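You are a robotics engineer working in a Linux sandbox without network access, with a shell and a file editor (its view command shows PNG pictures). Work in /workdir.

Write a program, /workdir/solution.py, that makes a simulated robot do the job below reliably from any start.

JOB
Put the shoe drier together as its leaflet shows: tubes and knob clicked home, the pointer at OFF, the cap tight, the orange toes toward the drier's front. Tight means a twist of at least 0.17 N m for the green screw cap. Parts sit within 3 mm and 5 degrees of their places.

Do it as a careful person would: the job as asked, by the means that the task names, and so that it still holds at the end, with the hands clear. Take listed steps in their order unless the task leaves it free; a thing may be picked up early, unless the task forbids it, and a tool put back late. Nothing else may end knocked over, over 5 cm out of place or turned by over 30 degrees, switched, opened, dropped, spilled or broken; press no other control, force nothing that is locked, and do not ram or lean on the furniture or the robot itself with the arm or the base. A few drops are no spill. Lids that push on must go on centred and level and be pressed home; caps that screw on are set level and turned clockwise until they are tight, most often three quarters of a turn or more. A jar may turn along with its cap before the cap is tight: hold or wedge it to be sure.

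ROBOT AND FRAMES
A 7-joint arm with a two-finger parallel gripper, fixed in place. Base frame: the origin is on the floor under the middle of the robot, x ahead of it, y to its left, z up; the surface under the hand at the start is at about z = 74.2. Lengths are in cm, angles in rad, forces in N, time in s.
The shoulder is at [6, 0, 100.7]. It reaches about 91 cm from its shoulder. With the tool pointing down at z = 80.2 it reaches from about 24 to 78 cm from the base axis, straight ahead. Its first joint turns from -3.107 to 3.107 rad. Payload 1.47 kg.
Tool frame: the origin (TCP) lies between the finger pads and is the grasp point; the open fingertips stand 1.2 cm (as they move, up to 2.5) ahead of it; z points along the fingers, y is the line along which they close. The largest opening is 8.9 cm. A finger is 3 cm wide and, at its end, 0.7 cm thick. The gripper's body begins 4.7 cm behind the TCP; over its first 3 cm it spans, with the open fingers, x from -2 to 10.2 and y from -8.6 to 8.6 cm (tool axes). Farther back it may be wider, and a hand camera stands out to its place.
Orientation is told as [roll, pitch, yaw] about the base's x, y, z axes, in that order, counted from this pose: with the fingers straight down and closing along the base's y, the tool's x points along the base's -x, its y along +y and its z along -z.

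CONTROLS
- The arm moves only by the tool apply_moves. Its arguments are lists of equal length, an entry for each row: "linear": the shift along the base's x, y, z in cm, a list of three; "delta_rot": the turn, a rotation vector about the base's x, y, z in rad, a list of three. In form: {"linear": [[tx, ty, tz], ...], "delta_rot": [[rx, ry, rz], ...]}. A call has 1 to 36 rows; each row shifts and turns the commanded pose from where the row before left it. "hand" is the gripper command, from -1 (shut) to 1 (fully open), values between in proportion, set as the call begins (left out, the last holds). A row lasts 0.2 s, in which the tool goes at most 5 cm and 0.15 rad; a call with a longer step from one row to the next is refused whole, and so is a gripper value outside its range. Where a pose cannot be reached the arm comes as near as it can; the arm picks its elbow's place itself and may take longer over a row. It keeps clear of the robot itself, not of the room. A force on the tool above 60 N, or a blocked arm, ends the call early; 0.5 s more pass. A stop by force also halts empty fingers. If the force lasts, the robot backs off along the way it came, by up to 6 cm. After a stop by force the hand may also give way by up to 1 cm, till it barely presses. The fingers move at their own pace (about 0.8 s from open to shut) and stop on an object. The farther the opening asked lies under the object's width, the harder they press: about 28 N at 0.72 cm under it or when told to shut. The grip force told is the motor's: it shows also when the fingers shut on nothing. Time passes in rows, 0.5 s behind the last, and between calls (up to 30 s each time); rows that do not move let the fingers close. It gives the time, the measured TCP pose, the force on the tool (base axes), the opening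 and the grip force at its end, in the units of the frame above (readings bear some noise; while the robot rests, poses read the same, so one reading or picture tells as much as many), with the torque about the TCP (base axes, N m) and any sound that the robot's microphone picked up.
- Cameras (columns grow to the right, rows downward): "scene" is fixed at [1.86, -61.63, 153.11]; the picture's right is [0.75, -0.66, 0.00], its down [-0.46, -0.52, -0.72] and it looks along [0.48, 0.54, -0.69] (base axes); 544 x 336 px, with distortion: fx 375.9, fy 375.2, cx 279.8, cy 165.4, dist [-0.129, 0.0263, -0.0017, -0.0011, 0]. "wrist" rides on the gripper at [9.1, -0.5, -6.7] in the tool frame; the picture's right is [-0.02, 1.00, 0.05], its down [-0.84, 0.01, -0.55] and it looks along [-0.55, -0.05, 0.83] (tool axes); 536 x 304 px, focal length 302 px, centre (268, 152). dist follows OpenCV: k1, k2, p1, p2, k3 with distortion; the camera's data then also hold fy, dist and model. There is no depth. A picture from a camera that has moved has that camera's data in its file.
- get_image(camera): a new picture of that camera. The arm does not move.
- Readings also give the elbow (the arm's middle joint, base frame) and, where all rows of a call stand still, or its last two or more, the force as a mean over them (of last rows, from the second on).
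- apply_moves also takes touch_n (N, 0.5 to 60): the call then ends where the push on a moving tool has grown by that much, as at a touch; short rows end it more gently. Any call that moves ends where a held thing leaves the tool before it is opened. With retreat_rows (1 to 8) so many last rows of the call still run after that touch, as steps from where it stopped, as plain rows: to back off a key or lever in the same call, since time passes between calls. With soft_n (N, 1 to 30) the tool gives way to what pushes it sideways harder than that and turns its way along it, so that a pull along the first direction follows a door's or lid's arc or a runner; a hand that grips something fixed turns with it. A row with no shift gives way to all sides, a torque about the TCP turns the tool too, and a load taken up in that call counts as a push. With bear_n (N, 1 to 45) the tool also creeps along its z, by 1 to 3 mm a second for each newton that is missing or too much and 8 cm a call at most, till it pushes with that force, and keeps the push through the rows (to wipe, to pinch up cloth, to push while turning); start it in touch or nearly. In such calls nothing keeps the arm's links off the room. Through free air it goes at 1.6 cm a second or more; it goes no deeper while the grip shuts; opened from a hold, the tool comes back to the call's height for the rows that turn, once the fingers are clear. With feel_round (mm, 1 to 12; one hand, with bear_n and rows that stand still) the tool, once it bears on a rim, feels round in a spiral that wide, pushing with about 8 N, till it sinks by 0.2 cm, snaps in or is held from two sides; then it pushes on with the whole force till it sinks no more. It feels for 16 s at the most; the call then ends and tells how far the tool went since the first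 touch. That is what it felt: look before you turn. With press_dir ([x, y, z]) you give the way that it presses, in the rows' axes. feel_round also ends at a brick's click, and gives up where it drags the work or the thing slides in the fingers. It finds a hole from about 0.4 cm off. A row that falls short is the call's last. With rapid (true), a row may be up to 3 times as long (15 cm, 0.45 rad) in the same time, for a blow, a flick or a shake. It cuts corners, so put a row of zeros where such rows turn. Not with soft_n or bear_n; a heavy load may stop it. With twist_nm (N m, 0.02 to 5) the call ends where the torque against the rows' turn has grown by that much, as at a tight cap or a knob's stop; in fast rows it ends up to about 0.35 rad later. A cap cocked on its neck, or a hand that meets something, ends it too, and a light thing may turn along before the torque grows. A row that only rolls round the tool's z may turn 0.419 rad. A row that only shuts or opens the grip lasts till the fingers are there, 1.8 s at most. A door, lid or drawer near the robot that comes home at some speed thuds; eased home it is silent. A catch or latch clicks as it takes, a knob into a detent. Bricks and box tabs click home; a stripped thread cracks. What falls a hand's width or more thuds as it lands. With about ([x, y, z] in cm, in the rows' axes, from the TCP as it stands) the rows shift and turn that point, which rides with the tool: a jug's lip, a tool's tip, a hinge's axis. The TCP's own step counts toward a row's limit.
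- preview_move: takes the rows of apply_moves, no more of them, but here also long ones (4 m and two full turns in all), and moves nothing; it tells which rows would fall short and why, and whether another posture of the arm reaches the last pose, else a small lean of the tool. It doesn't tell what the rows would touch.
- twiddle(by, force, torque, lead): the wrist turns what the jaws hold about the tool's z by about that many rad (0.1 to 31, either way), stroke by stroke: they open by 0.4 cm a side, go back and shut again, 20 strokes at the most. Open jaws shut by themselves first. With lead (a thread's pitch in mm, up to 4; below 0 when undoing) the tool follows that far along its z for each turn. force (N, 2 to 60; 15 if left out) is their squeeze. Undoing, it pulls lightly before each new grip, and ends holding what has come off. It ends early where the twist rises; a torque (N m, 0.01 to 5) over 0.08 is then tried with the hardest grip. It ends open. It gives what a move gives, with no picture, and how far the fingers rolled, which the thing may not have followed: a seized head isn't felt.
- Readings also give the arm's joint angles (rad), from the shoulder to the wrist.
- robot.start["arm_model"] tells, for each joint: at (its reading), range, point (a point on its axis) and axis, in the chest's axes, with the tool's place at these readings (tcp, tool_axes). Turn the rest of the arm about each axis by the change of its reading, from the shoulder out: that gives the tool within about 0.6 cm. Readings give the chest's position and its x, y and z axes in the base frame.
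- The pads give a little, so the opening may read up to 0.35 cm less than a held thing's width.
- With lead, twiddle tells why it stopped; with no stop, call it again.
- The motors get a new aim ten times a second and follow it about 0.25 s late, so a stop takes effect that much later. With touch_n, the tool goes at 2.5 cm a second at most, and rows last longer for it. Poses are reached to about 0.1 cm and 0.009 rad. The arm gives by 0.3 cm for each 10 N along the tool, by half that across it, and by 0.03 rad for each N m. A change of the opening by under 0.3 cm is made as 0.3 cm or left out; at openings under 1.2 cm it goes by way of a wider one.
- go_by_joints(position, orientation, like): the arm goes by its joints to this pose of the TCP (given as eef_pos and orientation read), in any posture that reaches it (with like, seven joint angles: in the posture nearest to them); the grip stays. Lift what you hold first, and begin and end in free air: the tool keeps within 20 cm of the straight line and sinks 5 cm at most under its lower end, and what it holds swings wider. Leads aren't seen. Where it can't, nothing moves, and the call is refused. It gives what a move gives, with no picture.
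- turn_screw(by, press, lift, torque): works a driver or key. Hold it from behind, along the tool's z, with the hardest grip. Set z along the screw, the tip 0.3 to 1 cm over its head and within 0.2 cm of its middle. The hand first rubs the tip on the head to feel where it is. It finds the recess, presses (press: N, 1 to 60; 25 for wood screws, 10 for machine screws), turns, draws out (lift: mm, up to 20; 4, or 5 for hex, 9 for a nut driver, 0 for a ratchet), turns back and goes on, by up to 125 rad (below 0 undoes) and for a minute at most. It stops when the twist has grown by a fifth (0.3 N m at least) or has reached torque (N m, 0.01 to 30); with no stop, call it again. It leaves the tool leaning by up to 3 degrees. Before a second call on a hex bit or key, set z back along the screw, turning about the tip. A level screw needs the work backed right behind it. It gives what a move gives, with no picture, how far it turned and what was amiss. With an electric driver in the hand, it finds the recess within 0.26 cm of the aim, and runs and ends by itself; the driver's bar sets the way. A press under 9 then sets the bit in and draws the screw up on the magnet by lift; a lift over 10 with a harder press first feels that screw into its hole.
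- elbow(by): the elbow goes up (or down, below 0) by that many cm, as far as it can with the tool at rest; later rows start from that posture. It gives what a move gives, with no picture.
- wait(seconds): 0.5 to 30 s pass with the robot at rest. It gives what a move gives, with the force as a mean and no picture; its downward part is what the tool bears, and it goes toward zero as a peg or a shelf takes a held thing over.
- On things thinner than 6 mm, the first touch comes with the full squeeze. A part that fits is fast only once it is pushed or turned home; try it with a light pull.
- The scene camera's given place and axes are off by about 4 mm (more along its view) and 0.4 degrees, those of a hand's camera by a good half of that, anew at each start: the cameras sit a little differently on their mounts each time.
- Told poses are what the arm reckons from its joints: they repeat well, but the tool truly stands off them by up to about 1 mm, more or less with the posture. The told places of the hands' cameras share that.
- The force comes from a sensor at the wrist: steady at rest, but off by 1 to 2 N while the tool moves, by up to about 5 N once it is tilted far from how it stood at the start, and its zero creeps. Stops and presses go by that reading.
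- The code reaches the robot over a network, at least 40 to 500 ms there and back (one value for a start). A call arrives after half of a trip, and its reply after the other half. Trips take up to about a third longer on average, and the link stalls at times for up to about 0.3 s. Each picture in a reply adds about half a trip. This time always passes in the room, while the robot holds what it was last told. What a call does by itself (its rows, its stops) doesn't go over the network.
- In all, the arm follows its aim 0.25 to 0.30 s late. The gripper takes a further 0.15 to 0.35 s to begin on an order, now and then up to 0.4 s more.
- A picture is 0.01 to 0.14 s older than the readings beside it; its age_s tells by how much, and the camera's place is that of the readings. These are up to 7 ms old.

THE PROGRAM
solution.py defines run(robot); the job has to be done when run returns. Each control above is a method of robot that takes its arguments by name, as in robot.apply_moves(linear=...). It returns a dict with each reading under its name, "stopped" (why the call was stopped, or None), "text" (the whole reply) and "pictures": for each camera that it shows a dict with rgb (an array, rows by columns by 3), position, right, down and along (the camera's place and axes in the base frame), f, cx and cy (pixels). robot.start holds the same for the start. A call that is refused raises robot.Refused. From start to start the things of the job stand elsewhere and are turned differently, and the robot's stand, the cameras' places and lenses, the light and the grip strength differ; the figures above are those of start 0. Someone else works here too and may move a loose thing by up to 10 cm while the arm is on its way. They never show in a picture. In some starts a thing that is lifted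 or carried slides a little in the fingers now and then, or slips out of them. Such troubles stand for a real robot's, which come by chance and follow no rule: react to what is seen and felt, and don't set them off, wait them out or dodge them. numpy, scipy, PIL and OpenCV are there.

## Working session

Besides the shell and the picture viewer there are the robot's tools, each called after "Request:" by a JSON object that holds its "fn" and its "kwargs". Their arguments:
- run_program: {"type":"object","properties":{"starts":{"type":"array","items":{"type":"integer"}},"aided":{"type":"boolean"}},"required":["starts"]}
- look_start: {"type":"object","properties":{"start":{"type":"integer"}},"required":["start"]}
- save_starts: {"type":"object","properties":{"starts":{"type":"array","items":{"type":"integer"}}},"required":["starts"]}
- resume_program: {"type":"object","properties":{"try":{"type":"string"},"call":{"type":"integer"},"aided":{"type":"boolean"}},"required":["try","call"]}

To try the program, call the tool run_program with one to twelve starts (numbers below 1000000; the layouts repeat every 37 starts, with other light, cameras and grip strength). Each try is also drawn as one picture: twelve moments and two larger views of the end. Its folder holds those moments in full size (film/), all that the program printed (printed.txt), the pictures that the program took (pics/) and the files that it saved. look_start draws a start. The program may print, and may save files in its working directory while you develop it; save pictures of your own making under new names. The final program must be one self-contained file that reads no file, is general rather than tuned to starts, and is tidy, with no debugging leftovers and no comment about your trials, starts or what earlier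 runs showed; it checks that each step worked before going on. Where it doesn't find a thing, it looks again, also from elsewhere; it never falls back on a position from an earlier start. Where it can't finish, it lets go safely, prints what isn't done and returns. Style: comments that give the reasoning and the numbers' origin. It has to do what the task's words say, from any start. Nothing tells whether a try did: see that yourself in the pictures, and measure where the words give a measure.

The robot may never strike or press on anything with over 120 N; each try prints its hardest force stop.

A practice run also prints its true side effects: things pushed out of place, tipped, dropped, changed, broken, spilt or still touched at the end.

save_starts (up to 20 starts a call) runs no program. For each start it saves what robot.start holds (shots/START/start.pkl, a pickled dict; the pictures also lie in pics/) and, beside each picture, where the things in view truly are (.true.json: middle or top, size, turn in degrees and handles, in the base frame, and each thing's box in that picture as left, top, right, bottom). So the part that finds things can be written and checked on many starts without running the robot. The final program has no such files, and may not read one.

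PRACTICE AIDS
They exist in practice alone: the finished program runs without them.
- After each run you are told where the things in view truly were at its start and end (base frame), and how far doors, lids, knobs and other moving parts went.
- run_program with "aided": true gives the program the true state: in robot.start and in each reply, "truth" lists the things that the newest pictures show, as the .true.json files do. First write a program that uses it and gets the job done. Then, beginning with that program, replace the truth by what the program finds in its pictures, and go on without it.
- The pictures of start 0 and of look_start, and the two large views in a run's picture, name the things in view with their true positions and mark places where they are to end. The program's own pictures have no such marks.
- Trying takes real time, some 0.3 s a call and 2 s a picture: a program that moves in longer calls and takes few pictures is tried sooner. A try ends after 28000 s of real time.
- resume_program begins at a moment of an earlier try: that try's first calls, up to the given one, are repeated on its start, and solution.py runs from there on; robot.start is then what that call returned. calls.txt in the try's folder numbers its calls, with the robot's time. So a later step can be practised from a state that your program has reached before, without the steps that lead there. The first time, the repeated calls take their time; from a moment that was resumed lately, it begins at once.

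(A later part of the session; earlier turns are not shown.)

```bash
cd /workdir && cat src/50_finding* src/85_survey*
```

```text
# ---------------------------------------------------------------------------------------------
# Finding the parts, and what else stands on the table
# ---------------------------------------------------------------------------------------------

Sighting = namedtuple("Sighting", "score kind pose")
CONFIRMED = 0.6  # share of a large model's edges that show; mostly 0.9 at the right pose, and 0.3 elsewhere
FREE = (1, 1, 0.5, 0.15, 0.15, 0.3)  # the freedom of a fit that may also lift and tilt a part
TALLEST = 30.0   # cm; the leaflet stands 27 high and a detergent bottle 28


def balance(views, base, scale):
    """Takes the base as white: the blank strip along its top or, if that is overexposed, its sides."""
    strip = np.array([(x, y, 0) for x in range(-10, 11) for y in (0.3, 1.2)])
    belt, along = rim((0, 0), -2.0, BASE_HALF, BASE_CORNER, 1.0)
    # The mat's reflection makes the sides a few percent greener than the top.
    for points, normals, tint in ((strip, UP, 1.0), (belt, np.cross(along, UP), [0.97, 1.0, 0.96])):
        seen = []
        for view in views:
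            pixels = view.project(base(scale * points))
            facing = (unit(base.local(view.camera.t) - scale * points) * normals).sum(1) > 0.25
            seen += list(sample(view.rgb, pixels[None])[0, facing & view.shows(pixels)])
        whites = [rgb / tint for rgb in seen if 20 < rgb.min() and rgb.max() < 248]
        if len(whites) > 0.3 * len(seen):
            views[0].lens.gain = np.median([white.mean() / white for white in whites], axis=0).astype(np.float32)
            break
    for view in views:
        view.correct()


def adapt_glare(views, grid, inserts, z):
    """Raises the lens's glare level until brightly lit cardboard no longer passes for washed-out orange.
    Both nozzles together would cover some 5 % of the inserts."""
    lens = views[0].lens
    while lens.glare < 250 and (colour_plan(views, "orange", grid, z)[0] * inserts).sum() > 0.08 * inserts.sum():
        lens.glare += 15
        for view in views:
            view.correct()


def stencil(kind, pose, view):
    """The silhouette and a 4 px band round it, as two small masks, with the place of their corner."""
    pixels = view.project(pose(kind.vertices)).clip(-200, 800)
    corner = np.floor(pixels.min(0)) - 6
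    inside = np.zeros((np.ptp(pixels, axis=0)[::-1] + 14).astype(int), np.uint8)
    kind.paint(inside, pixels - corner)
    band = cv2.dilate(inside, cv2.getStructuringElement(cv2.MORPH_ELLIPSE, (9, 9))) - inside
    return inside.astype(np.float32), band.astype(np.float32), corner


def colour_match(kind, pose, views, shifts=np.zeros((1, 3))):
    """For each shift of the pose: how much more of the part's colour lies inside its silhouette than
    round it, as a mean over the views."""
    total, weight = np.zeros(len(shifts)), np.full(len(shifts), 1e-6)
    middle = pose(kind.middle)
    for view in views:
        inside, band, corner = stencil(kind, pose, view)
        moves = view.project(middle + shifts) - view.project(middle)
        low = np.floor(moves.min(0))
        size = (inside.shape[::-1] + moves.max(0) - low + 2).astype(int)
        crop = np.c_[np.eye(2), -(corner + low)]
        clear = cv2.warpAffine(view.clear, crop, tuple(size)).astype(np.float32)
        colour = cv2.warpAffine(view.colour(kind.colour), crop, tuple(size)) * clear
        (filled, seen), (spilt, seen_round) = (
            [sample(cv2.matchTemplate(image, mask / mask.sum(), cv2.TM_CCORR), (moves - low)[None])[0]
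             for image in (colour, clear)] for mask in (inside, band))
        total += seen ** 2 * (filled / np.maximum(seen, 0.05) - spilt / np.maximum(seen_round, 0.05))
        weight += seen ** 2
    return total / np.maximum(weight, 0.6 * min(2, len(views)))


def best_views(views, point, most=5):
    """The views that show a point and its surroundings, the most direct ones first."""
    around = point + 1.5 * np.array([(1, 0, 0), (-1, 0, 0), (0, 1, 0), (0, -1, 0), (0, 0, 1)])
    showing = [view for view in views if view.shows(view.project(around)).sum() >= 4]
    return sorted(showing, key=lambda view: norm(view.camera.local(point)[:2] * [1, 1.5]))[:most]


def settle(kind, pose, views, freedom, covers=(), reaches=(6, 4, 3, 2, 1.5)):
    """Fits a part to the views; the score (0 to 1) counts its colour and its edges alike."""
    frame = Pose(np.eye(3), pose(kind.middle))
    fit = fit_pose(pose, views, part_matcher(kind, covers), reaches, freedom, frame)
    return Sighting((colour_match(kind, fit.pose, views)[0] + fit.support) / 2, kind, fit.pose)


def colour_plan(views, colour, grid, z):
    """The mean of a colour over the views, at the height z, and the number of views that show each cell."""
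    total, count = np.zeros(grid.x.shape, np.float32), np.zeros(grid.x.shape, np.float32)
    for view in views:
        pixels = grid.pixels(view, z)
        seen = view.shows(pixels)
        total += seen * sample(view.colour(colour), pixels)
        count += seen
    return total / np.maximum(count, min(2, len(views))), count


def colour_spots(views, colour, grid, levels):
    """Places where the views agree on a part-sized patch of a colour, the clearest first."""
    spots = []
    for z in levels:
        plan = colour_plan(views, colour, grid, z)[0] ** 2
        patch = cv2.GaussianBlur(plan, (0, 0), 0.7 / grid.cell) - cv2.GaussianBlur(plan, (0, 0), 2.5 / grid.cell)
        peaks = (patch == ndimage.maximum_filter(patch, int(4 / grid.cell))) & (patch > 0.1)
        spots += [(patch[row, column], grid.point(row, column, z)) for row, column in np.argwhere(peaks)]
    chosen = []
    for _, spot in sorted(spots, key=lambda s: -s[0]):
        if all(norm((spot - other)[:2]) > 2 for other in chosen):
            chosen.append(spot)
    return chosen


def examine(kind, spot, views, floor, state, covers):
    """The best Sighting of a part in this state, on this floor near a spot."""
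    views = best_views(views, spot)
    if len(views) < 2:  # a single view cannot tell a part from its picture on the leaflet
        return Sighting(0.0, kind, None)
    spread = 2.0 if state == UPRIGHT else max(2.0, 0.4 * kind.height)
    steps = np.linspace(-spread, spread, 2 * int(spread / 0.3) + 1)
    shifts = np.array(list(itertools.product(steps, steps, [0])))
    guesses = []
    for attitude in kind.attitudes(state):
        on_end = abs(attitude.R[2, 2]) > 0.99
        turn = 1 if on_end and kind.round else 180 if on_end and kind.two_way else 360
        tries = []
        for yaw in np.radians(np.arange(0, turn, 20 if on_end else 10)):
            pose = Pose(rot_z(yaw), np.r_[spot[:2], floor]) @ attitude
            scores = colour_match(kind, pose, views, shifts)
            tries.append((scores.max(), pose.shifted(shifts[scores.argmax()])))
        tries.sort(key=lambda t: -t[0])
        # The best yaw, and the best one well apart from it: the ends of a part are easily confused.
        alike = np.array([tries[0][1].R @ rot_z(twin) for twin in kind.twins])
        guesses += tries[:1] + [t for t in tries if norm(rot_vector(alike @ t[1].R.T)).min() > 1][:1]
    best = max(score for score, _ in guesses)
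    # A lying part is either flat on its floor, or has one end up on something.
    freedoms = {UPRIGHT: [(1, 1, 0.05, 0, 0, 0.3)], LYING: [(1, 1, 0, 0, 0, 0.3), FREE], PROPPED: [FREE]}[state]
    found = [Sighting(0.0, kind, None)]
    for (score, guess), freedom in itertools.product(guesses, freedoms):
        if score > max(0.25, best - 0.12):
            score, _, pose = settle(kind, guess, views, freedom, covers)
            # A freer search always scores a little higher.
            found.append(Sighting(score - 0.02 * (state + (freedom is FREE)), kind, pose))
    return max(found, key=lambda s: s.score)


def pointer_turn(knob, pose, views):
    """By how much the knob is turned from this pose, going by the white line on its top; None if none shows."""
    views = [view for view in views if view.shows(view.project(pose(knob.rings[-1] * [0.7, 0.7, 1]))).mean() > 0.6]
    if not views:
        return None
    across, along = knob.sections[-1, 1] * np.array(np.meshgrid(np.linspace(-0.3, 0.3, 31), np.linspace(0.3, 0.85, 14)))
    strip = np.dstack([across, along, np.full_like(across, knob.height)])

    def ridge(turn):
        """How much lighter than its sides a radial strip is. Logarithms make it the same in shade and in light."""
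        points = pose(strip @ rot_z(turn).T)
        light = np.mean([np.log(sample(view.grey, view.project(points)) + 8) for view in views], axis=0)
        return light - np.maximum(light[:, :1], light[:, -1:])

    turn = max(np.radians(range(-180, 180, 4)), key=lambda t: np.median(ridge(t)[:, 12:19].mean(1)))
    light = ridge(turn)
    peaks = light.max(1)
    if np.median(peaks) < 0.25:
        return None
    rows = peaks > 0.5 * np.median(peaks)
    weights = ramp(light[rows] / peaks[rows, None], 0.4, 0.8)
    # The line's own direction does not depend on where exactly the knob's middle is taken to be.
    return turn - math.atan(theilslopes(weights @ across[0] / weights.sum(1), along[rows, 0])[0])


def with_pointer(kind, pose, views):
    """The pose, turned so that a knob's pointer lies where it is seen."""
    turn = pointer_turn(kind, pose, views) if kind.name == "knob" else None
    return Pose(pose.R @ rot_z(turn or 0.0), pose.t)


def looks_like_top(kind, pose, views):
    """Above 0 if this end looks like the knob's or cap's top, below 0 if not, and 0 if no view faces it."""
    top = pose(kind.height * UP)
    views = [v for v in best_views(views, top) if unit(v.camera.t - top) @ pose.R[:, 2] > 0.3]
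    if not views:
        return 0.0
    if kind.name == "knob":
        return -1.0 if pointer_turn(kind, pose, views) is None else 1.0
    # The cap's top is as light as its rim, to within 15 %; its hollow is darker by half or more.
    angles = np.radians(np.arange(0, 360, 10))
    circle = kind.sections[0, 1] * np.c_[np.cos(angles), np.sin(angles)] @ pose.R[:, :2].T
    rings = top + np.array([0.25, 0.7, 0.88])[:, None, None] * circle
    lights = [sample(view.grey, view.project(rings)) + 1 for view in views]
    return 0.22 - np.median([np.abs(light[:2] / np.median(light[2]) - 1).mean() for light in lights])


def right_way_round(kind, pose, views):
    """A round part's outline is the same from both ends, so its top is told by its marks."""
    if kind.round:
        ends = [pose, pose.turned(math.pi * pose.R[:, 0], pose(kind.height / 2 * UP))]
        pose = max(ends, key=lambda end: end.tilt < 2.5 if kind.name == "cedar" else looks_like_top(kind, end, views))
    return with_pointer(kind, pose, views)


def find_inserts(views, grid, z, base, scale):
    """The cells that lie on the packing inserts.

    They are looked for as gaps of their size in the mat. Their colour alone would not do: where daylight falls
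    on cardboard in a lamplit room, it looks grey.
    """
    mat, wood, pale = (colour_plan(views, colour, grid, z)[0] for colour in ("mat", "wood", "pale"))
    places, cells = np.dstack([grid.x, grid.y]), np.dstack(np.meshgrid(*[np.arange(-22, 22.1, grid.cell)] * 2))

    def beyond(points, yaw, half=INSERT_HALF):
        return (np.abs(points @ rot_z(yaw)[:2, :2]) - scale * np.array(half)).max(-1)

    plan = np.maximum(wood, 0.7 * pale) * (1 - mat) - mat
    plan[beyond(places - base.t[:2], base.yaw, BASE_HALF) < 0.5] = -1
    yaws, scores = np.radians(range(0, 180, 2)), []
    for yaw in yaws:
        inside, around = beyond(cells, yaw) < 0, np.abs(beyond(cells, yaw) - 0.75) <= 0.75
        scores.append(cv2.filter2D(plan, -1, inside / inside.sum() - around / around.sum()))
    score, best = np.max(scores, axis=0), np.argmax(scores, axis=0)
    sheets = np.zeros(plan.shape, np.uint8)
    # A plain sheet with mat on all sides would score 2, and a grey one in the mat's corner 0.8. The kit has two.
    peaks = np.argwhere((score == ndimage.maximum_filter(score, int(40 / grid.cell))) & (score > 0.6))
    for row, column in sorted(peaks, key=lambda peak: -score[tuple(peak)])[:2]:
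        note("insert", score[row, column], grid.point(row, column, z), np.degrees(yaws[best[row, column]]))
        sheets |= beyond(places - grid.point(row, column, z)[:2], yaws[best[row, column]]) < 0.25
    return sheets


def find_leaflet(views, grid, table):
    """The leaflet's pose, or None. Its foot is first looked for as a pale notch of its width in the mat."""
    plan = colour_plan(views, "pale", grid, table)[0] - colour_plan(views, "mat", grid, table)[0]
    cells = np.dstack(np.meshgrid(*[np.arange(-28, 28.1, grid.cell)] * 2))
    guesses = []
    for yaw in np.radians(range(-180, 1, 3)):  # it faces the robot
        across, behind = (cells @ rot_z(yaw)[:2, :2]).transpose(2, 0, 1)
        beyond = np.maximum(np.abs(across) - LEAFLET.sections[0, 1], -behind)
        inside, around = (behind < 8) & (beyond < 0), (behind < 8) & (beyond >= 0) & (beyond < 3)
        score = cv2.filter2D(plan, -1, inside / inside.sum() - around / around.sum())
        for row, column in np.argwhere((score == ndimage.maximum_filter(score, 21)) & (score > 0.6)):
            guesses.append((score[row, column], Pose(rot_z(yaw), grid.point(row, column, table))))
    tried = []
    for _, guess in sorted(guesses, key=lambda g: -g[0]):
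        if len(tried) < 8 and all(norm(guess.t - other.t) > 4 for other in tried):
            tried.append(guess)
            fit = fit_pose(guess, views, part_matcher(LEAFLET), (14, 10, 6, 4, 2, 1.5), (3, 3, 0, 0, 0, 0.05))
            if fit.support > CONFIRMED and fit.count > 100:
                return fit.pose
    return None


def strangeness(view):
    """For each pixel: -1 on wide blank ground, about 0 on what merely has the ground's colours, else +1."""
    grey = cv2.GaussianBlur(view.grey, (0, 0), 1.2)
    blank = cv2.morphologyEx(grey, cv2.MORPH_GRADIENT, disc(2)) < 0.1 * grey + 3
    coloured, pale = np.maximum(view.colour("mat"), view.colour("wood")) > 0.5, view.colour("pale") > 0.5
    # The stone top is as pale as the leaflet, but its blank patches are wider than any on the leaflet.
    ground = (cv2.dilate(cv2.erode(np.uint8(blank & coloured), disc(8)), disc(11)) & coloured
              | cv2.dilate(cv2.erode(np.uint8(blank & pale), disc(24)), disc(30)) & pale)
    return np.select([ground > 0, coloured | pale & blank], [-1, -0.15], 1).astype(np.float32)


def skyline(views, grid, table, known):
    """For each cell, up to what height over the table something unknown may stand there.

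    A view that sees the ground through a place votes for its being free, one that sees something
    strange votes against, and one that sees a known thing all but abstains. Things stand on the table,
    so the votes are added up from there, and the column ends where their sum is greatest.
    """
    mat = cv2.erode(np.uint8(colour_plan(views, "mat", grid, table)[0] > 0.6), disc(2))
    if mat.any():
        cv2.fillConvexPoly(mat, cv2.convexHull(cv2.findNonZero(mat)), 1)
    # Between the robot and the mat's edge the views show only the floor and the robot's own stand.
    worktop = (mat > 0) | (np.hypot(grid.x - SHOULDER[0], grid.y) > 38)
    heights = np.arange(0, TALLEST, 2.0)
    votes, seen = (np.zeros((len(heights), *grid.x.shape), np.float32) for _ in range(2))
    for view in views:
        ground = view.on_level(np.argwhere(view.grey >= 0)[:, ::-1], table)
        telling = view.without(known) & grid.value(worktop, ground).reshape(view.grey.shape)
        vote = np.where(telling, strangeness(view), np.float32(-0.15)) * view.clear
        for level, height in enumerate(heights):
            pixels = grid.pixels(view, table + height)
            votes[level] += sample(vote, pixels)
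            seen[level] += view.shows(pixels)
    total = ndimage.uniform_filter(votes + 0.02 * (seen == 0), (1, 3, 3)).cumsum(0)  # unseen counts as taken
    taken = (total.max(0) > 0.2) & worktop
    return ndimage.grey_opening(np.where(taken, heights[total.argmax(0)] + 1, 0), size=(3, 3))


# ---------------------------------------------------------------------------------------------
# Looking round with the hand camera
# ---------------------------------------------------------------------------------------------

SURVEY_HEIGHT = 122.0  # of the camera; the fingertips then pass 6 cm over the tallest thing
SAFE_HEIGHT = 109.0    # of the TCP: clear of everything on the table
OVER_DRIER = 115.0     # from here the camera sees the whole drier, nozzles and all
BASE_TOP = 80.0        # about; the true height is fitted
# Rings of the survey: the camera's distance from the shoulder, its outward pitch, and azimuths (degrees).
RINGS = [(72, 0.0, (-50, -30, -10, 10, 30, 50)), (56, 0.0, (56, 28, 0, -28, -56)), (43, -0.15, (-52, -18, 18, 52))]
WIDER_RINGS = [(64, 0.1, (-80, -60, -40, -20, 0, 20, 40, 60, 80)), (48, -0.1, (75, 45, 15, -15, -45, -75))]
WIDEST = 1.8  # rad to either side; farther round, the hand would be behind the robot
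YAWS = np.radians(np.arange(0, 360, 6))


def rise(arm):
    """Straight up to the safe height, and inward only as far as the arm's length demands."""
    while arm.aim.t[2] < SAFE_HEIGHT - 1:
        stop = within_reach(arm.aim.raised(min(12.0, SAFE_HEIGHT - arm.aim.t[2])))
        if stop and norm(forward((arm.joints + stop[1]) / 2)[0].t - (arm.aim.t + stop[0].t) / 2) < 2:
            arm.swing(*stop)
        else:  # a change of posture would swing the hand aside
            arm.glide(arm.aim.raised(4))


def views_from(arm, poses):
    """Pictures from these high poses, or from as near to them as the arm gets."""
    rise(arm)
    views = []
    for stop in filter(None, map(within_reach, poses)):
        arm.swing(*stop)
        views.append(arm.look())
    return views


def survey(arm, heading, rings):
    """Overlapping pictures from above, over a sector round the heading."""
    pitch = math.atan2(-arm.mount.R[0, 2], arm.mount.R[2, 2])
    side = 1 if azimuth(arm.tool.t) < heading else -1
    poses = []
    for distance, outward, angles in rings:
        for angle in np.clip(heading + side * np.radians(angles), -WIDEST, WIDEST):
            axes = rot_z(angle + math.pi) @ rot_y(pitch + outward) @ TOOL_DOWN
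            poses.append(Pose(axes, polar(distance, angle, SURVEY_HEIGHT) - axes @ arm.mount.t))
    return views_from(arm, poses)


def round_about(point, z):
    """Four upright tool poses at this height, from which the slanting camera sees a point from all sides."""
    turned = [rot_z(azimuth(point) + math.pi + turn) @ TOOL_DOWN for turn in (-2.3, -0.8, 0.8, 2.3)]
    return [Pose(axes, np.r_[point[:2], z] + 0.2 * (z - point[2]) * axes[:, 0]) for axes in turned]


def search_base(views, near, z, scales):
    """The base's rough pose and scale, and the view that shows it best; the views nearest to a point come first."""
    spotted = []
    for view in sorted(views, key=lambda v: norm(v.camera.t - near)):
        middle = view.on_level(view.centre[None], z)[0]
        spotted.append((*spot_base(view, Grid(middle - 36, middle + 36, 0.4), z, scales, YAWS), view))
        if spotted[-1][0] > 0.45 and len(spotted) > 1:
            break
    return max(spotted, key=lambda s: s[0])[1:]


def find_base(arm):
    """Finds the base, and on it the kit's scale and the hand camera's errors. Gives a Bench and the views taken."""
    scene = View(arm.robot.get_image(camera="scene")["pictures"]["scene"], Lens())
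    guess = spot_base(scene, Grid((15, -75), (85, 75), 0.5), BASE_TOP, [1.0], YAWS)[1].t
    views, freedom = [], (2, 2, 2, 0, 0, 0.1)
    for heading, rings in ((azimuth(guess), RINGS), (0.0, WIDER_RINGS)):
        views += survey(arm, heading, rings)
        pose, scale, view = search_base(views, guess, BASE_TOP, (0.94, 1.0, 1.06))
        fit = fit_pose(pose, [view], base_matcher(scale), (8, 5, 3), freedom)
        views += views_from(arm, round_about(fit.pose.t, SAFE_HEIGHT))
        showing = [v for v in views if v.shows(v.project(fit.pose(BASE_RIMS[0] * scale))).mean() > 0.6] or [view]
        for reaches in ((12, 10, 8, 6, 4, 3), (6, 4, 3, 2), (2, 1.5, 1.5)):
            fit = fit_pose(fit.pose, showing, base_matcher(scale), reaches, freedom, calibrate=True)
            scale *= fit.growth
        if fit.support > 0.8:
            balance(views, fit.pose, scale)
            return Bench(fit.pose, scale), views
        arm.lens.error[:] = 0
        for view in views:
            view.correct()
    raise Trouble("the drier's base is not to be seen")


def find_drier(bench, views):
    """Finds the base again, with what is on it by now, wherever it may have been moved."""
    if bench.refit_base(best_views(views, bench.base.t) or views):
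        return
    known, bench.base = bench.base, search_base(views, bench.base.t, bench.base.t[2], [bench.scale])[0]
    if not bench.refit_base(best_views(views, bench.base.t) or views):
        bench.base = known
        raise Trouble("the drier's base is not to be seen")
```

```bash
cd /workdir && cat t81.py t80.py t87.py t89.py; cat dv.py | head -40; cat src/70_bench*
```

```text
# labelled pixels from all surveys
from cl import *
from multiprocessing import Pool
D=[d[5:] for p in '018 019 022 028 031 032 033 034 043 044 045 046'.split() for d in sorted(glob.glob('runs/%s*'%p))]
def layouts():
    if os.path.exists('v/layouts.pkl'): return pickle.load(open('v/layouts.pkl','rb'))
    out={}
    for d in D:
        k=int(d.split('start')[1])%37
        if k in out or not os.path.exists(f'runs/{d}/log.pkl'): continue
        L=pickle.load(open(f'runs/{d}/log.pkl','rb')); p=next((l['parts'] for l in L if l['parts']),None)
        if p and len(p)==12 and all(R[2,2]>.999 for _,R,_ in p): out[k]=p
    pickle.dump(out,open('v/layouts.pkl','wb')); return out
LAY=layouts()
def survey_of(d):
    if os.path.exists(f'runs/{d}/log.pkl'):
        R=loadrun(d,42); r=next(r for r in R if r.base); V=[x.v for x in R[1:r.i] if x.v.tool is not None]
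        b=Bench(r.base,r.k); balance(V,b.base,b.scale); return b,V
    return start(d)[:2]
def one(d):
    try:
        b,V=survey_of(d)
    except Exception as e: return d,repr(e)
    rng=np.random.default_rng(0); parts=[Part(b.kinds[n],Pose(R,t)) for n,R,t in LAY[int(d.split('start')[1])%37]]
    ins=cv2.erode(find_inserts(V,FINE,b.insert_top,b.base,b.scale),disc(3)); out={}
    for i,v in enumerate(V):
        def add(n,m,k=150):
            px=v.raw[m>0]
            if len(px): out.setdefault(n,[]).append(np.c_[px[rng.permutation(len(px))[:k]],np.full(min(k,len(px)),i)].astype(np.uint8))
        for p in parts:
            kind=b.packed[p.kind.name] if p.pose.t[2]>b.table+.4 else p.kind
            if v.camera.local(p.pose.t)[2]<10: continue
            m=np.zeros_like(v.clear); kind.paint(m,v.project(p.pose(kind.vertices)))
            add(p.kind.name,cv2.erode(m,disc(2))&v.without([q for q in parts if q is not p]+[(b.body,b.base)]))
        free=v.without(parts+[(b.body,b.base)]); g=v.on_level(np.argwhere(v.grey>=0)[:,::-1],b.insert_top)
        add('card',free&FINE.value(ins,g).reshape(free.shape),300)
        loc=b.base.local(v.on_level(np.argwhere(v.grey>=0)[:,::-1],b.table))[:,:2]/b.scale
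        near=((np.abs(loc)<[15,10]).all(1)).reshape(free.shape)
        add('mat',free&near&(1-FINE.value(cv2.dilate(ins,disc(8)),g).reshape(free.shape)))
        loc=b.base.local(v.on_level(np.argwhere(v.grey>=0)[:,::-1],b.base.t[2]))[:,:2]/b.scale
        add('top',v.without(parts)&((np.abs(loc-[0,.75])<[10,.5]).all(1)).reshape(free.shape))
        m=np.zeros_like(v.clear); b.body.paint(m,v.project(b.base(b.body.vertices)))
        add('side',v.without(parts)&cv2.erode(m,disc(2))&((np.abs(loc)>[12.3,7.3]).any(1)).reshape(free.shape))
    return d,dict(gain=V[0].lens.gain,mean=[v.rgb.mean() for v in V],px={k:np.concatenate(x) for k,x in out.items()})
if __name__=='__main__':
    print(len(LAY)); res={}
    with Pool(2) as p:
        for d,o in p.imap(one,D):
            if isinstance(o,str): print(d,o,flush=True)
            else: res[d]=o
    pickle.dump(res,open('v/pix.pkl','wb')); print(len(res))
from cl import *
import prog
d=sys.argv[1]; b,V,lens,s=start(d); print(b.base.t,b.scale,s,lens.gain)
prog.note=lambda *w: print(*w)
t=time.time(); print(b.find_parts(V,STEPS,set()),lens.glare,time.time()-t)
for k,p in b.loose: print(k.name,p.t,round(np.degrees(p.yaw)),round(p.tilt,2))
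ims=[]
for v in V[4:14]:
    c=v.colour; ims+= [v.raw[...,::-1].copy(), np.uint8(255*np.dstack([c('blue'),c('green'),c('orange')])), np.uint8(255*np.dstack([c('pale'),c('mat'),c('wood')]))]
mont(ims,'v/a.png',6,.5)
from t81 import *
d,name=sys.argv[1:3]; b,V=survey_of(d); b.inserts=find_inserts(V,FINE,b.insert_top,b.base,b.scale); b.leaflet=find_leaflet(V,COARSE,b.table)
L=LAY[int(d.split('start')[1])%37]; b.loose=[Part(b.kinds[n],Pose(R,p)) for n,R,p in L if b.kinds[n].height>b.kinds[name].height]
S=b.spots(name,V,FINE,[2.8,5.6]); ims=[]
for n,R,p in L:
    if n!=name: continue
    e=[norm((s-p)[:2]) for s in S]; i=int(np.argmin(e)); mid=Pose(R,p)(b.kinds[n].middle)
    print(p,'rank',i,'off %.1f'%e[i],'score at spot %.2f'%b.sight(n,S[i],V,[UPRIGHT]).score,'at true %.2f'%b.sight(n,mid,V,[UPRIGHT]).score)
    for v in best_views(V,mid):
        u=v.project(mid).astype(int); sl=np.s_[max(u[1]-40,0):u[1]+40,max(u[0]-40,0):u[0]+40]
        a=cv2.resize(v.raw[sl][...,::-1],(240,240),interpolation=cv2.INTER_CUBIC); c=cv2.resize(np.uint8(255*np.dstack([v.colour('grey')[sl],v.colour(COLOUR[n])[sl],v.colour(COLOUR[n])[sl]])),(240,240))
        ims.append(np.r_[a,c])
mont(ims,'v/a.png',5,1.0)
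from t81 import *
import prog
d,name=sys.argv[1:3]; b,V=survey_of(d)
L=LAY[int(d.split('start')[1])%37]; b.inserts=find_inserts(V,FINE,b.insert_top,b.base,b.scale)
s0=prog.settle
for n,R,p in L:
    if n!=name: continue
    P=Pose(R,p)
    def st(k,g,*a):
        r=s0(k,g,*a); print('  guess',g.t-p,round(np.degrees(g.yaw-P.yaw))%180,'->',r.pose.t-p,round(np.degrees(r.pose.yaw-P.yaw))%180,'%.2f'%r.score); return r
    prog.settle=st
    print(p); b.sight(n,P(b.kinds[n].middle),V,[UPRIGHT])
from prog import *
import pickle,glob,time,json,sys
from mont import mont
np.set_printoptions(precision=3,suppress=True,linewidth=200)
def overlay(v,pts,size=440,pad=15,txt='',cols=((0,255,255),(255,0,255),(0,255,0))):
    if not isinstance(pts,list): pts=[pts]
    U=[v.project(p) for p in pts]; u=np.concatenate(U).clip(0,[535,303]); lo=np.maximum(u.min(0).astype(int)-pad,0); hi=u.max(0).astype(int)+pad
    im=v.raw[lo[1]:hi[1],lo[0]:hi[0],::-1]; z=size/max(im.shape)
    im=cv2.resize(im,None,fx=z,fy=z,interpolation=cv2.INTER_CUBIC)
    for u,c in zip(U,cols):
        for q in (u-lo+.5)*z-.5: cv2.circle(im,(int(q[0]*16),int(q[1]*16)),12,c,-1,cv2.LINE_AA,4)
    cv2.putText(im,txt,(3,14),0,.5,(0,0,255),1)
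    return im
def load(f):
    L=pickle.load(open(f,'rb')); lens=Lens(); e,R,t,k=pickle.load(open(f[:-7]+'cal.pkl','rb')); lens.error=e
    V=[View(p,lens,tool_pose(r),r['gripper_width']) for _,p,r,_ in L]
    balance(V,Pose(R,t),k)
    T={}
    for l in L:
        for x in l[3]: T[x['name'],tuple(x['centre'])]=x
    return V,lens,Pose(R,t),k,list(T.values())
NAMES={'cedar scent block':'cedar','air filter':'filter','black timer knob':'knob','green screw cap':'cap','short air tube':'short tube','long air tube':'long tube','blue glove nozzle':'blue nozzle','orange shoe nozzle':'orange nozzle'}
def truepose(t,k):
    R=rot_z(np.radians(t['yaw'])); c=np.r_[t['centre'][:2],t['foot_top_z'][0]]
    if 'orange' in t['name']: c+=R@[0,1.25*k,0]
    return Pose(R,c)
class Rec: pass
def loadrun(d,most=None):
    L=pickle.load(open(f'runs/{d}/log.pkl','rb')); lens=Lens(); e=[l['lens'] for l in L if l['lens']][-1]; lens.error,lens.gain=e; out=[]
    k=[l['base'][2] for l in L if l['base']][-1]; K={n:Kind(n,k) for n in SECTIONS}
    for i,l in enumerate(L[:most]):
        r=Rec(); p=dict(l['pic']); p['rgb']=cv2.imdecode(p['rgb'],1); r.i=i; r.n=l['n']; r.k=k; r.K=K; r.reading=l['reading']; r.truth=l['truth']
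        r.v=View(p,Lens()) if p['rgb'].shape[0]==336 else View(p,lens,camera_pose(p)@camera_pose(L[0]['pic']).inverse()@tool_pose(L[0]['reading']),l['reading']['gripper_width'])
        r.held=l['held'] and Part(K[l['held'][0]],Pose(*l['held'][1:])); r.base=l['base'] and Pose(*l['base'][:2]); r.parts=[Part(K[n],Pose(R,t)) for n,R,t in l['parts'] or []]
        out.append(r)
    return out
def rebuild(d,sel,upset=(),R=None):
    R=R or loadrun(d); rs=R[sel]; r=rs[-1]; r=r if r.base else [x for x in R if x.base][0]; b=Bench(r.base,r.k)
    for s in STEPS:
        if any(k.name==s.name and norm(r.base.local(p.t)[:2]-np.array(s.place)*r.k)<0.5 for k,p in r.parts): b.fitted[s]=s.home
# ---------------------------------------------------------------------------------------------
# What is known about the table, and moving about over it
# ---------------------------------------------------------------------------------------------

Part = namedtuple("Part", "kind pose")
FINE, COARSE = Grid((-30, -100), (105, 100), 0.5), Grid((-30, -100), (105, 100), 1.0)
SURE, LIKELY, POSSIBLE = 0.73, 0.62, 0.45  # scores: true parts reach 0.68 to 0.97, look-alikes seldom 0.6
ROOMY = 2.0                # cm; more clearance than this is not asked for
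CLUTTER_BERTH = 1.5        # cm; the skyline can be this much too slim
LINK_RADIUS = 6.0


class Bench:
    """The base, the parts and the things in the way."""

    def __init__(self, base, scale):
        self.base, self.scale = base, scale
        self.table = base.t[2] - BASE_HEIGHT * scale
        self.insert_top = self.table + INSERT_TOP * scale
        self.body = Solid(BASE_SECTIONS, scale)
        self.kinds = {name: Kind(name, scale) for name in SECTIONS}
        # What shows of a part on an insert: knob and cap lie on its top, the others stand in pockets.
        self.packed = {name: Kind(name, scale, 0 if name in ("knob", "cap") else INSERT_TOP - POCKET_FLOOR)
                       for name in SECTIONS}
        # What shows of a part that is sunk into the base.
        self.seated = {step.name: Kind(step.name, scale, step.mouth - step.stop if step.stop < 0 else 0)
                       for step in STEPS}
        self.loose = []      # Parts
        self.unsure = set()  # those that need a close look before they are taken
        self.mistaken = []   # what a close look showed not to be a part
        self.fitted = {}     # step: the height of its part, from the moment it is set in
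        self.inserts = self.mat = np.zeros(FINE.x.shape, np.uint8)
        self.leaflet, self.clutter = None, np.zeros((0, 3))

    def seat(self, step, height):
        """The pose, in the base's frame, of the step's part with its foot at this height."""
        return Pose(np.eye(3), self.scale * np.r_[step.place, height])

    def fitted_part(self, step):
        return Part(self.kinds[step.name], self.base @ self.seat(step, self.fitted[step]))

    def parts(self, but=None):
        """All the parts but a loose one or a step's."""
        return ([part for part in self.loose if part is not but]
                + [self.fitted_part(step) for step in self.fitted if step is not but])

    def floor(self, point):
        """The height of what lies under a point."""
        if (np.abs(self.base.local(point)[:2]) < np.array(BASE_HALF) * self.scale).all():
            return self.base.t[2]
        return self.insert_top if FINE.value(self.inserts, point) else self.table

    def floor_under(self, part):
        """The height of the table, insert or base that a part is on, going by its own height."""
        low = part.pose(part.kind.vertices)[:, 2].min()
        return self.table if low < self.table + 0.5 else self.insert_top if low < self.table + 4 else self.base.t[2]

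    def fit_base(self, guess, views, covers=(), reaches=(6, 4, 2, 1.5)):
        """The Fit of the base with all that is on it. The cedar block is no help: the cap comes over it."""
        fitted = [(self.seated[step.name], self.seat(step, height)) for step, height in self.fitted.items()]
        hiding = [*self.loose, *covers, *((kind, guess @ at) for kind, at in fitted if kind.name == "cedar")]
        matcher = base_matcher(self.scale, [part for part in fitted if part[0].name != "cedar"], hiding)
        return fit_pose(guess, views, matcher, reaches, (0.5, 0.5, 0, 0, 0, 0.05))

    def refit_base(self, views, covers=()):
        """Brings the base's pose up to date, and tells whether it was found near the old one."""
        for reaches in ((6, 4, 2, 1.5), (24, 16, 12, 8, 6, 4, 2, 1.5)):
            fit = self.fit_base(self.base, views, covers, reaches)
            note("base", fit.support, fit.count, (fit.pose.t - self.base.t)[:2], fit.pose.yaw - self.base.yaw)
            moved = norm(fit.pose.t - self.base.t) > 0.3  # a move needs more proof than that it has stayed
            if fit.support > CONFIRMED + (0.08 if moved else -0.1) and fit.count > 50:
                self.base = fit.pose
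                return True
        return False

    def refit_loose(self, part, view):
        """A loose part's pose from a close look, or None if it is no longer there."""
        kind, known = part
        upright = known.tilt < 0.3
        shown = Kind(kind.name, self.scale, max(0.0, self.floor_under(part) - known.t[2]) / self.scale * upright)
        freedom = (0.3, 0.3, 0, 0, 0, 0 if kind.round and upright else 0.05)
        score, _, pose = settle(shown, known, [view], freedom, self.parts(but=part), (8, 5, 3, 2, 1.5))
        note("refit", kind.name, score, pose.t - known.t)
        return pose if score > 0.38 and norm(pose.t - known.t) < 0.7 else None  # a bare place scores 0.2 at most

    def sight(self, name, spot, views, states):
        """The best Sighting of this kind of part near a spot, on any of the floors about it."""
        kind, found = self.kinds[name], []
        floors = {self.floor(spot + (x, y, 0)) for x, y in itertools.product((-3.5, 0, 3.5), repeat=2)}
        for floor, state in itertools.product(floors, states):
            covers = self.parts() + ([(self.body, self.base)] if floor < self.base.t[2] and state != PROPPED else [])
            shown = self.packed[name] if floor == self.insert_top and state == UPRIGHT else kind
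            found.append(examine(shown, spot, views, floor, state, covers))
        score, _, pose = max(found, key=lambda s: s.score)
        if score <= 0 or self.occupied(kind, pose):
            return Sighting(0.0, kind, None)
        score -= 0.08 * sum(other.kind is kind and overlap(kind, pose, *other) for other in self.mistaken)
        return Sighting(score, kind, right_way_round(kind, pose, views))

    def occupied(self, kind, pose):
        """Whether the base or a known part is in this place already."""
        return any(overlap(kind, pose, *other) for other in [*self.parts(), (self.body, self.base)])

    def looks_seated(self, step, views):
        """Whether the views show the step's part where it is taken to be.

        From above, an empty seat has much the same outline as its part, so a nozzle is told by its colour.
        """
        shown, pose = self.seated[step.name], self.fitted_part(step).pose
        views = best_views(views, pose(shown.middle)) or views
        if "nozzle" in step.name:
            note("in seat", colour_match(shown, pose, views)[0])
            return colour_match(shown, pose, views)[0] > 0.25  # 0.8 with it, half that in glare, and 0 without
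        fit = fit_pose(pose, views, part_matcher(shown, self.parts(but=step)), (4, 2, 1.5), (0.05, 0.05, 0.2, 0, 0, 0))
        note("in seat", fit.support, fit.pose.t - pose.t)
        return fit.support > 0.5

    def spots(self, name, views, grid, heights):
        """The two dozen likeliest places for this kind of part. The leaflet is left out, as it pictures every part."""
        levels = self.table + self.scale * np.array(heights)
        cues = [(COLOUR[name], levels)]
        if name == "filter":  # in shade its white pleats take on the mat's colour, and only its black frame shows
            cues.append(("dark", levels))
        if COLOUR[name] == "dark":  # in strong light, dark plastic is light grey
            cues.append(("grey", levels))
        if "tube" in name:  # its mouth is black in any light
            cues.append(("dark", [self.table + self.kinds[name].height]))
        ranks = itertools.zip_longest(*(colour_spots(views, colour, grid, at) for colour, at in cues))
        chosen = []
        for spot in (spot for rank in ranks for spot in rank if spot is not None):
            if (COLUMN_BERTH < radius(spot) < 93 and abs(azimuth(spot)) < 2.1  # the hand's reach
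                    and not (self.leaflet and distance_to(spot, LEAFLET, self.leaflet) < -0.5)
                    and all(norm((spot - other)[:2]) > 1 for other in chosen)):
                chosen.append(spot)
        return chosen[:24]

    def search(self, name, count, views, upset, former, grid=FINE):
        """Adds up to `count` parts of a kind to the loose ones, and gives their scores.

        Fallen ones are allowed for if the kind is `upset`, or too few are plainly upright.
        The search begins at the `former` Parts, as they were last seen or put down.
        """
        found, best, last = [], [], [pose(kind.middle) for kind, pose in former if kind.name == name]
        for states in ([] if upset else [[UPRIGHT]]) + [[UPRIGHT, LYING], [PROPPED]]:
            for spot in last + self.spots(name, views, grid, [2.8, 5.6] if states == [UPRIGHT] else [1, 2.8, 5.6, 7.2]):
                if sum(s.score > SURE for s in best) == count and states != [UPRIGHT]:
                    break
                places = [(self.body, self.base), *(s[1:] for s in best if s.score < SURE)]
                if PROPPED in states and all(distance_to(spot, *place) > 5 for place in places):
                    continue
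                found, best = found + [self.sight(name, spot, views, states)], []
                for sighting in sorted(found, key=lambda s: -s.score):
                    if (sighting.score > POSSIBLE and len(best) < count
                            and not any(overlap(*sighting[1:], *other[1:]) for other in best)):
                        best.append(sighting)
        self.loose += [Part(kind, pose) for _, kind, pose in best]
        self.unsure |= {Part(kind, pose) for score, kind, pose in best if score < SURE or pose.tilt > 0.01}
        return [s.score for s in best]

    def find_parts(self, views, steps, upset):
        """Finds the parts for these steps, and tells whether all are likely to have been found."""
        self.inserts = find_inserts(views, FINE, self.insert_top, self.base, self.scale)
        adapt_glare(views, FINE, self.inserts, self.insert_top)
        self.leaflet = find_leaflet(views, COARSE, self.table)
        former, self.loose, names, scores = self.loose, [], [step.name for step in steps], []
        # The tallest first: a piece of a large part can pass for a small one.
        for name in sorted(set(names), key=lambda name: -self.kinds[name].height):
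            scores += self.search(name, names.count(name), views, name in upset, former)
        note("scores", np.array(scores))
        return sum(score > LIKELY for score in scores) == len(steps)

    def map_clutter(self, views):
        known = self.parts() + [(self.body, self.base)] + ([(LEAFLET, self.leaflet)] if self.leaflet else [])
        tops = skyline(views, COARSE, self.table, known)
        tops[np.hypot(COARSE.x - SHOULDER[0], COARSE.y) > 102] = 0  # beyond the hand's farthest corner
        for x, y, _ in (pose(kind.middle) for kind, pose in self.loose):
            tops[np.hypot(COARSE.x - x, COARSE.y - y) < 3] = 0  # where a part stands, nothing else does
        heights = np.arange(1, TALLEST, 2.0)
        solid = heights[:, None, None] <= tops
        shell = solid & ~ndimage.binary_erosion(solid, border_value=1) & (np.indices(solid.shape).sum(0) % 2 == 0)
        level, row, column = np.nonzero(shell)
        self.clutter = np.c_[COARSE.x[row, column], COARSE.y[row, column], self.table + heights[level]]
        self.mat = np.uint8(colour_plan(views, "mat", FINE, self.table)[0] > 0.5)

    def obstacles(self, but=None):
        top = self.scale * np.array([(x, y, 0) for x in range(-11, 12) for y in range(-6, 7)])
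        cells = self.inserts[::3, ::3] > 0
        inserts = np.c_[FINE.x[::3, ::3][cells], FINE.y[::3, ::3][cells], np.full(cells.sum(), self.insert_top)]
        known = [self.base(np.r_[top, self.body.skin[::2]]), inserts]
        known += [self.leaflet(LEAFLET.skin[::5] - (0, 0.5, 0))] if self.leaflet else []  # it tips easily
        known += [pose(kind.skin) for kind, pose in self.parts(but)]
        return Obstacles(np.concatenate(known), self.clutter, self.table)

    def free_spots(self, near, obstacles):
        """A few (cost, place) on the mat with room all round them, well within reach and away from its edges."""
        cells = cv2.erode(self.mat, disc(2.5 / FINE.cell))[::3, ::3] > 0
        spots = np.c_[FINE.x[::3, ::3][cells], FINE.y[::3, ::3][cells], np.full(cells.sum(), self.table)]
        room = cKDTree(obstacles.points[:, :2]).query(spots[:, :2])[0]
        sides = ConvexHull(spots[:, :2]).equations
        brink = np.maximum(0, 12 + (spots[:, :2] @ sides[:, :2].T + sides[:, 2]).max(1))
        costs = 0.5 * np.maximum(0, 9 - room) + 0.3 * stretch(spots) + 0.1 * brink + 0.02 * norm(spots - near)
        chosen = []
        for i in np.argsort(costs):
            if len(chosen) < 6 and room[i] > 3.5 and all(norm(spots[i] - spot) > 7 for _, spot in chosen):
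                chosen.append((costs[i], spots[i]))
        return chosen


def distance_to(point, solid, pose):
    return box_distance(pose.local([point]), solid.box)[0]


def overlap(kind, pose, other, other_pose):
    core = pose(kind.middle + 0.5 * (kind.skin - kind.middle))
    return (box_distance(other_pose.local(core), other.box) < 0).mean() > 0.15


class Obstacles:
    """Points on everything that the arm must not touch."""

    def __init__(self, known, clutter, table):
        self.points, self.table = np.r_[known, clutter], table
        self.berth = np.r_[np.zeros(len(known)), np.full(len(clutter), CLUTTER_BERTH)]

    def clearance(self, joints, opening, held=None):
        """The least gap (ROOMY at most) to the hand, the forearm and a Part held in the tool's frame."""
        tool, elbow, wrist = forward(joints)
        gaps = [ROOMY]
        bodies = [(tool, np.r_[finger_boxes(opening), BODY_BOXES])]
        for pose, boxes in bodies + ([(tool @ held.pose, held.kind.box)] if held else []):
            local, pad = pose.local(self.points), ROOMY + CLUTTER_BERTH
            near = ((local > boxes[:, 0].min(0) - pad) & (local < boxes[:, 1].max(0) + pad)).all(1)
            gaps.append((box_distance(local[near], boxes) - self.berth[near]).min(initial=ROOMY))
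        high = self.points[:, 2] > min(elbow[2], wrist[2]) - LINK_RADIUS - ROOMY - CLUTTER_BERTH
        to_forearm = segment_distance(self.points[high], elbow, wrist) - LINK_RADIUS - self.berth[high]
        return min(*gaps, to_forearm.min(initial=ROOMY))

    def corridor(self, poses, opening):
        """For a straight run through these poses: a cost, and the joints at the first; None if it is barred."""
        options = []
        for swing in SWINGS:
            postures = list(itertools.takewhile(lambda q: q is not None, (posture(pose, swing) for pose in poses)))
            if len(postures) == len(poses) and np.ptp(postures, axis=0).max() < 1:
                gap = min(self.clearance(joints, opening) for joints in postures)
                if gap > 0.1:
                    options.append((2 * abs(swing) + 2 * max(0.0, 1.2 - gap), postures[0]))
                break
        return options[0] if options else None

    def leeway(self, joints, opening, held):
        """The clearance, with that from the table and from the robot's own body."""
        tool, elbow, wrist = forward(joints)
        low = (tool @ held.pose)(held.kind.vertices)[:, 2].min() if held else math.inf
        return min(self.clearance(joints, opening, held), min(low, lowest(tool, opening)) - self.table,
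                   body_gap(tool, elbow, wrist) + ROOMY)

    def route(self, start, goal, opening, held):
        """The lowest clear way between two (pose, joints): straight on, or up, across and down."""
        ends = [(pose.t, self.leeway(joints, opening, held)) for pose, joints in (start, goal)]
        level = max(start[0].t[2], goal[0].t[2])
        most, best = -math.inf, None
        for z in [0.0, *np.arange(level, 128, 4)]:
            hoisted = [within_reach(pose.raised(z - pose.t[2])) for pose, _ in (start, goal) if pose.t[2] < z - 1]
            if None in hoisted:
                continue
            stops, spare = [start, *hoisted, goal], 0.0
            for (_, a), (_, b) in zip(stops, stops[1:]):
                # Roughly every 2 cm of the hand's way: lever arms of the joints, in cm.
                count = 3 + int(np.abs(b - a) @ [60, 50, 50, 40, 25, 25, 12] / 2.5)
                for joints in np.linspace(a, b, count)[1:]:
                    if spare > most:
                        # Close to either end, no more room is asked for than there is at that end.
                        place, gap = forward(joints)[0].t, self.leeway(joints, opening, held)
                        wanted = min(ROOMY, *(room + 0.2 * norm((place - end)[:2]) for end, room in ends)) - 0.2
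                        spare = min(spare, gap - wanted) if gap > min(0.0, wanted) - 0.5 else -math.inf
            if spare > most:
                most, best = spare, stops[1:]
            if spare >= 0:
                break
        note("SPARE", most) if most < -0.3 else None
        if best is None:
            raise Trouble("there is no clear way for the hand")
        return best
```

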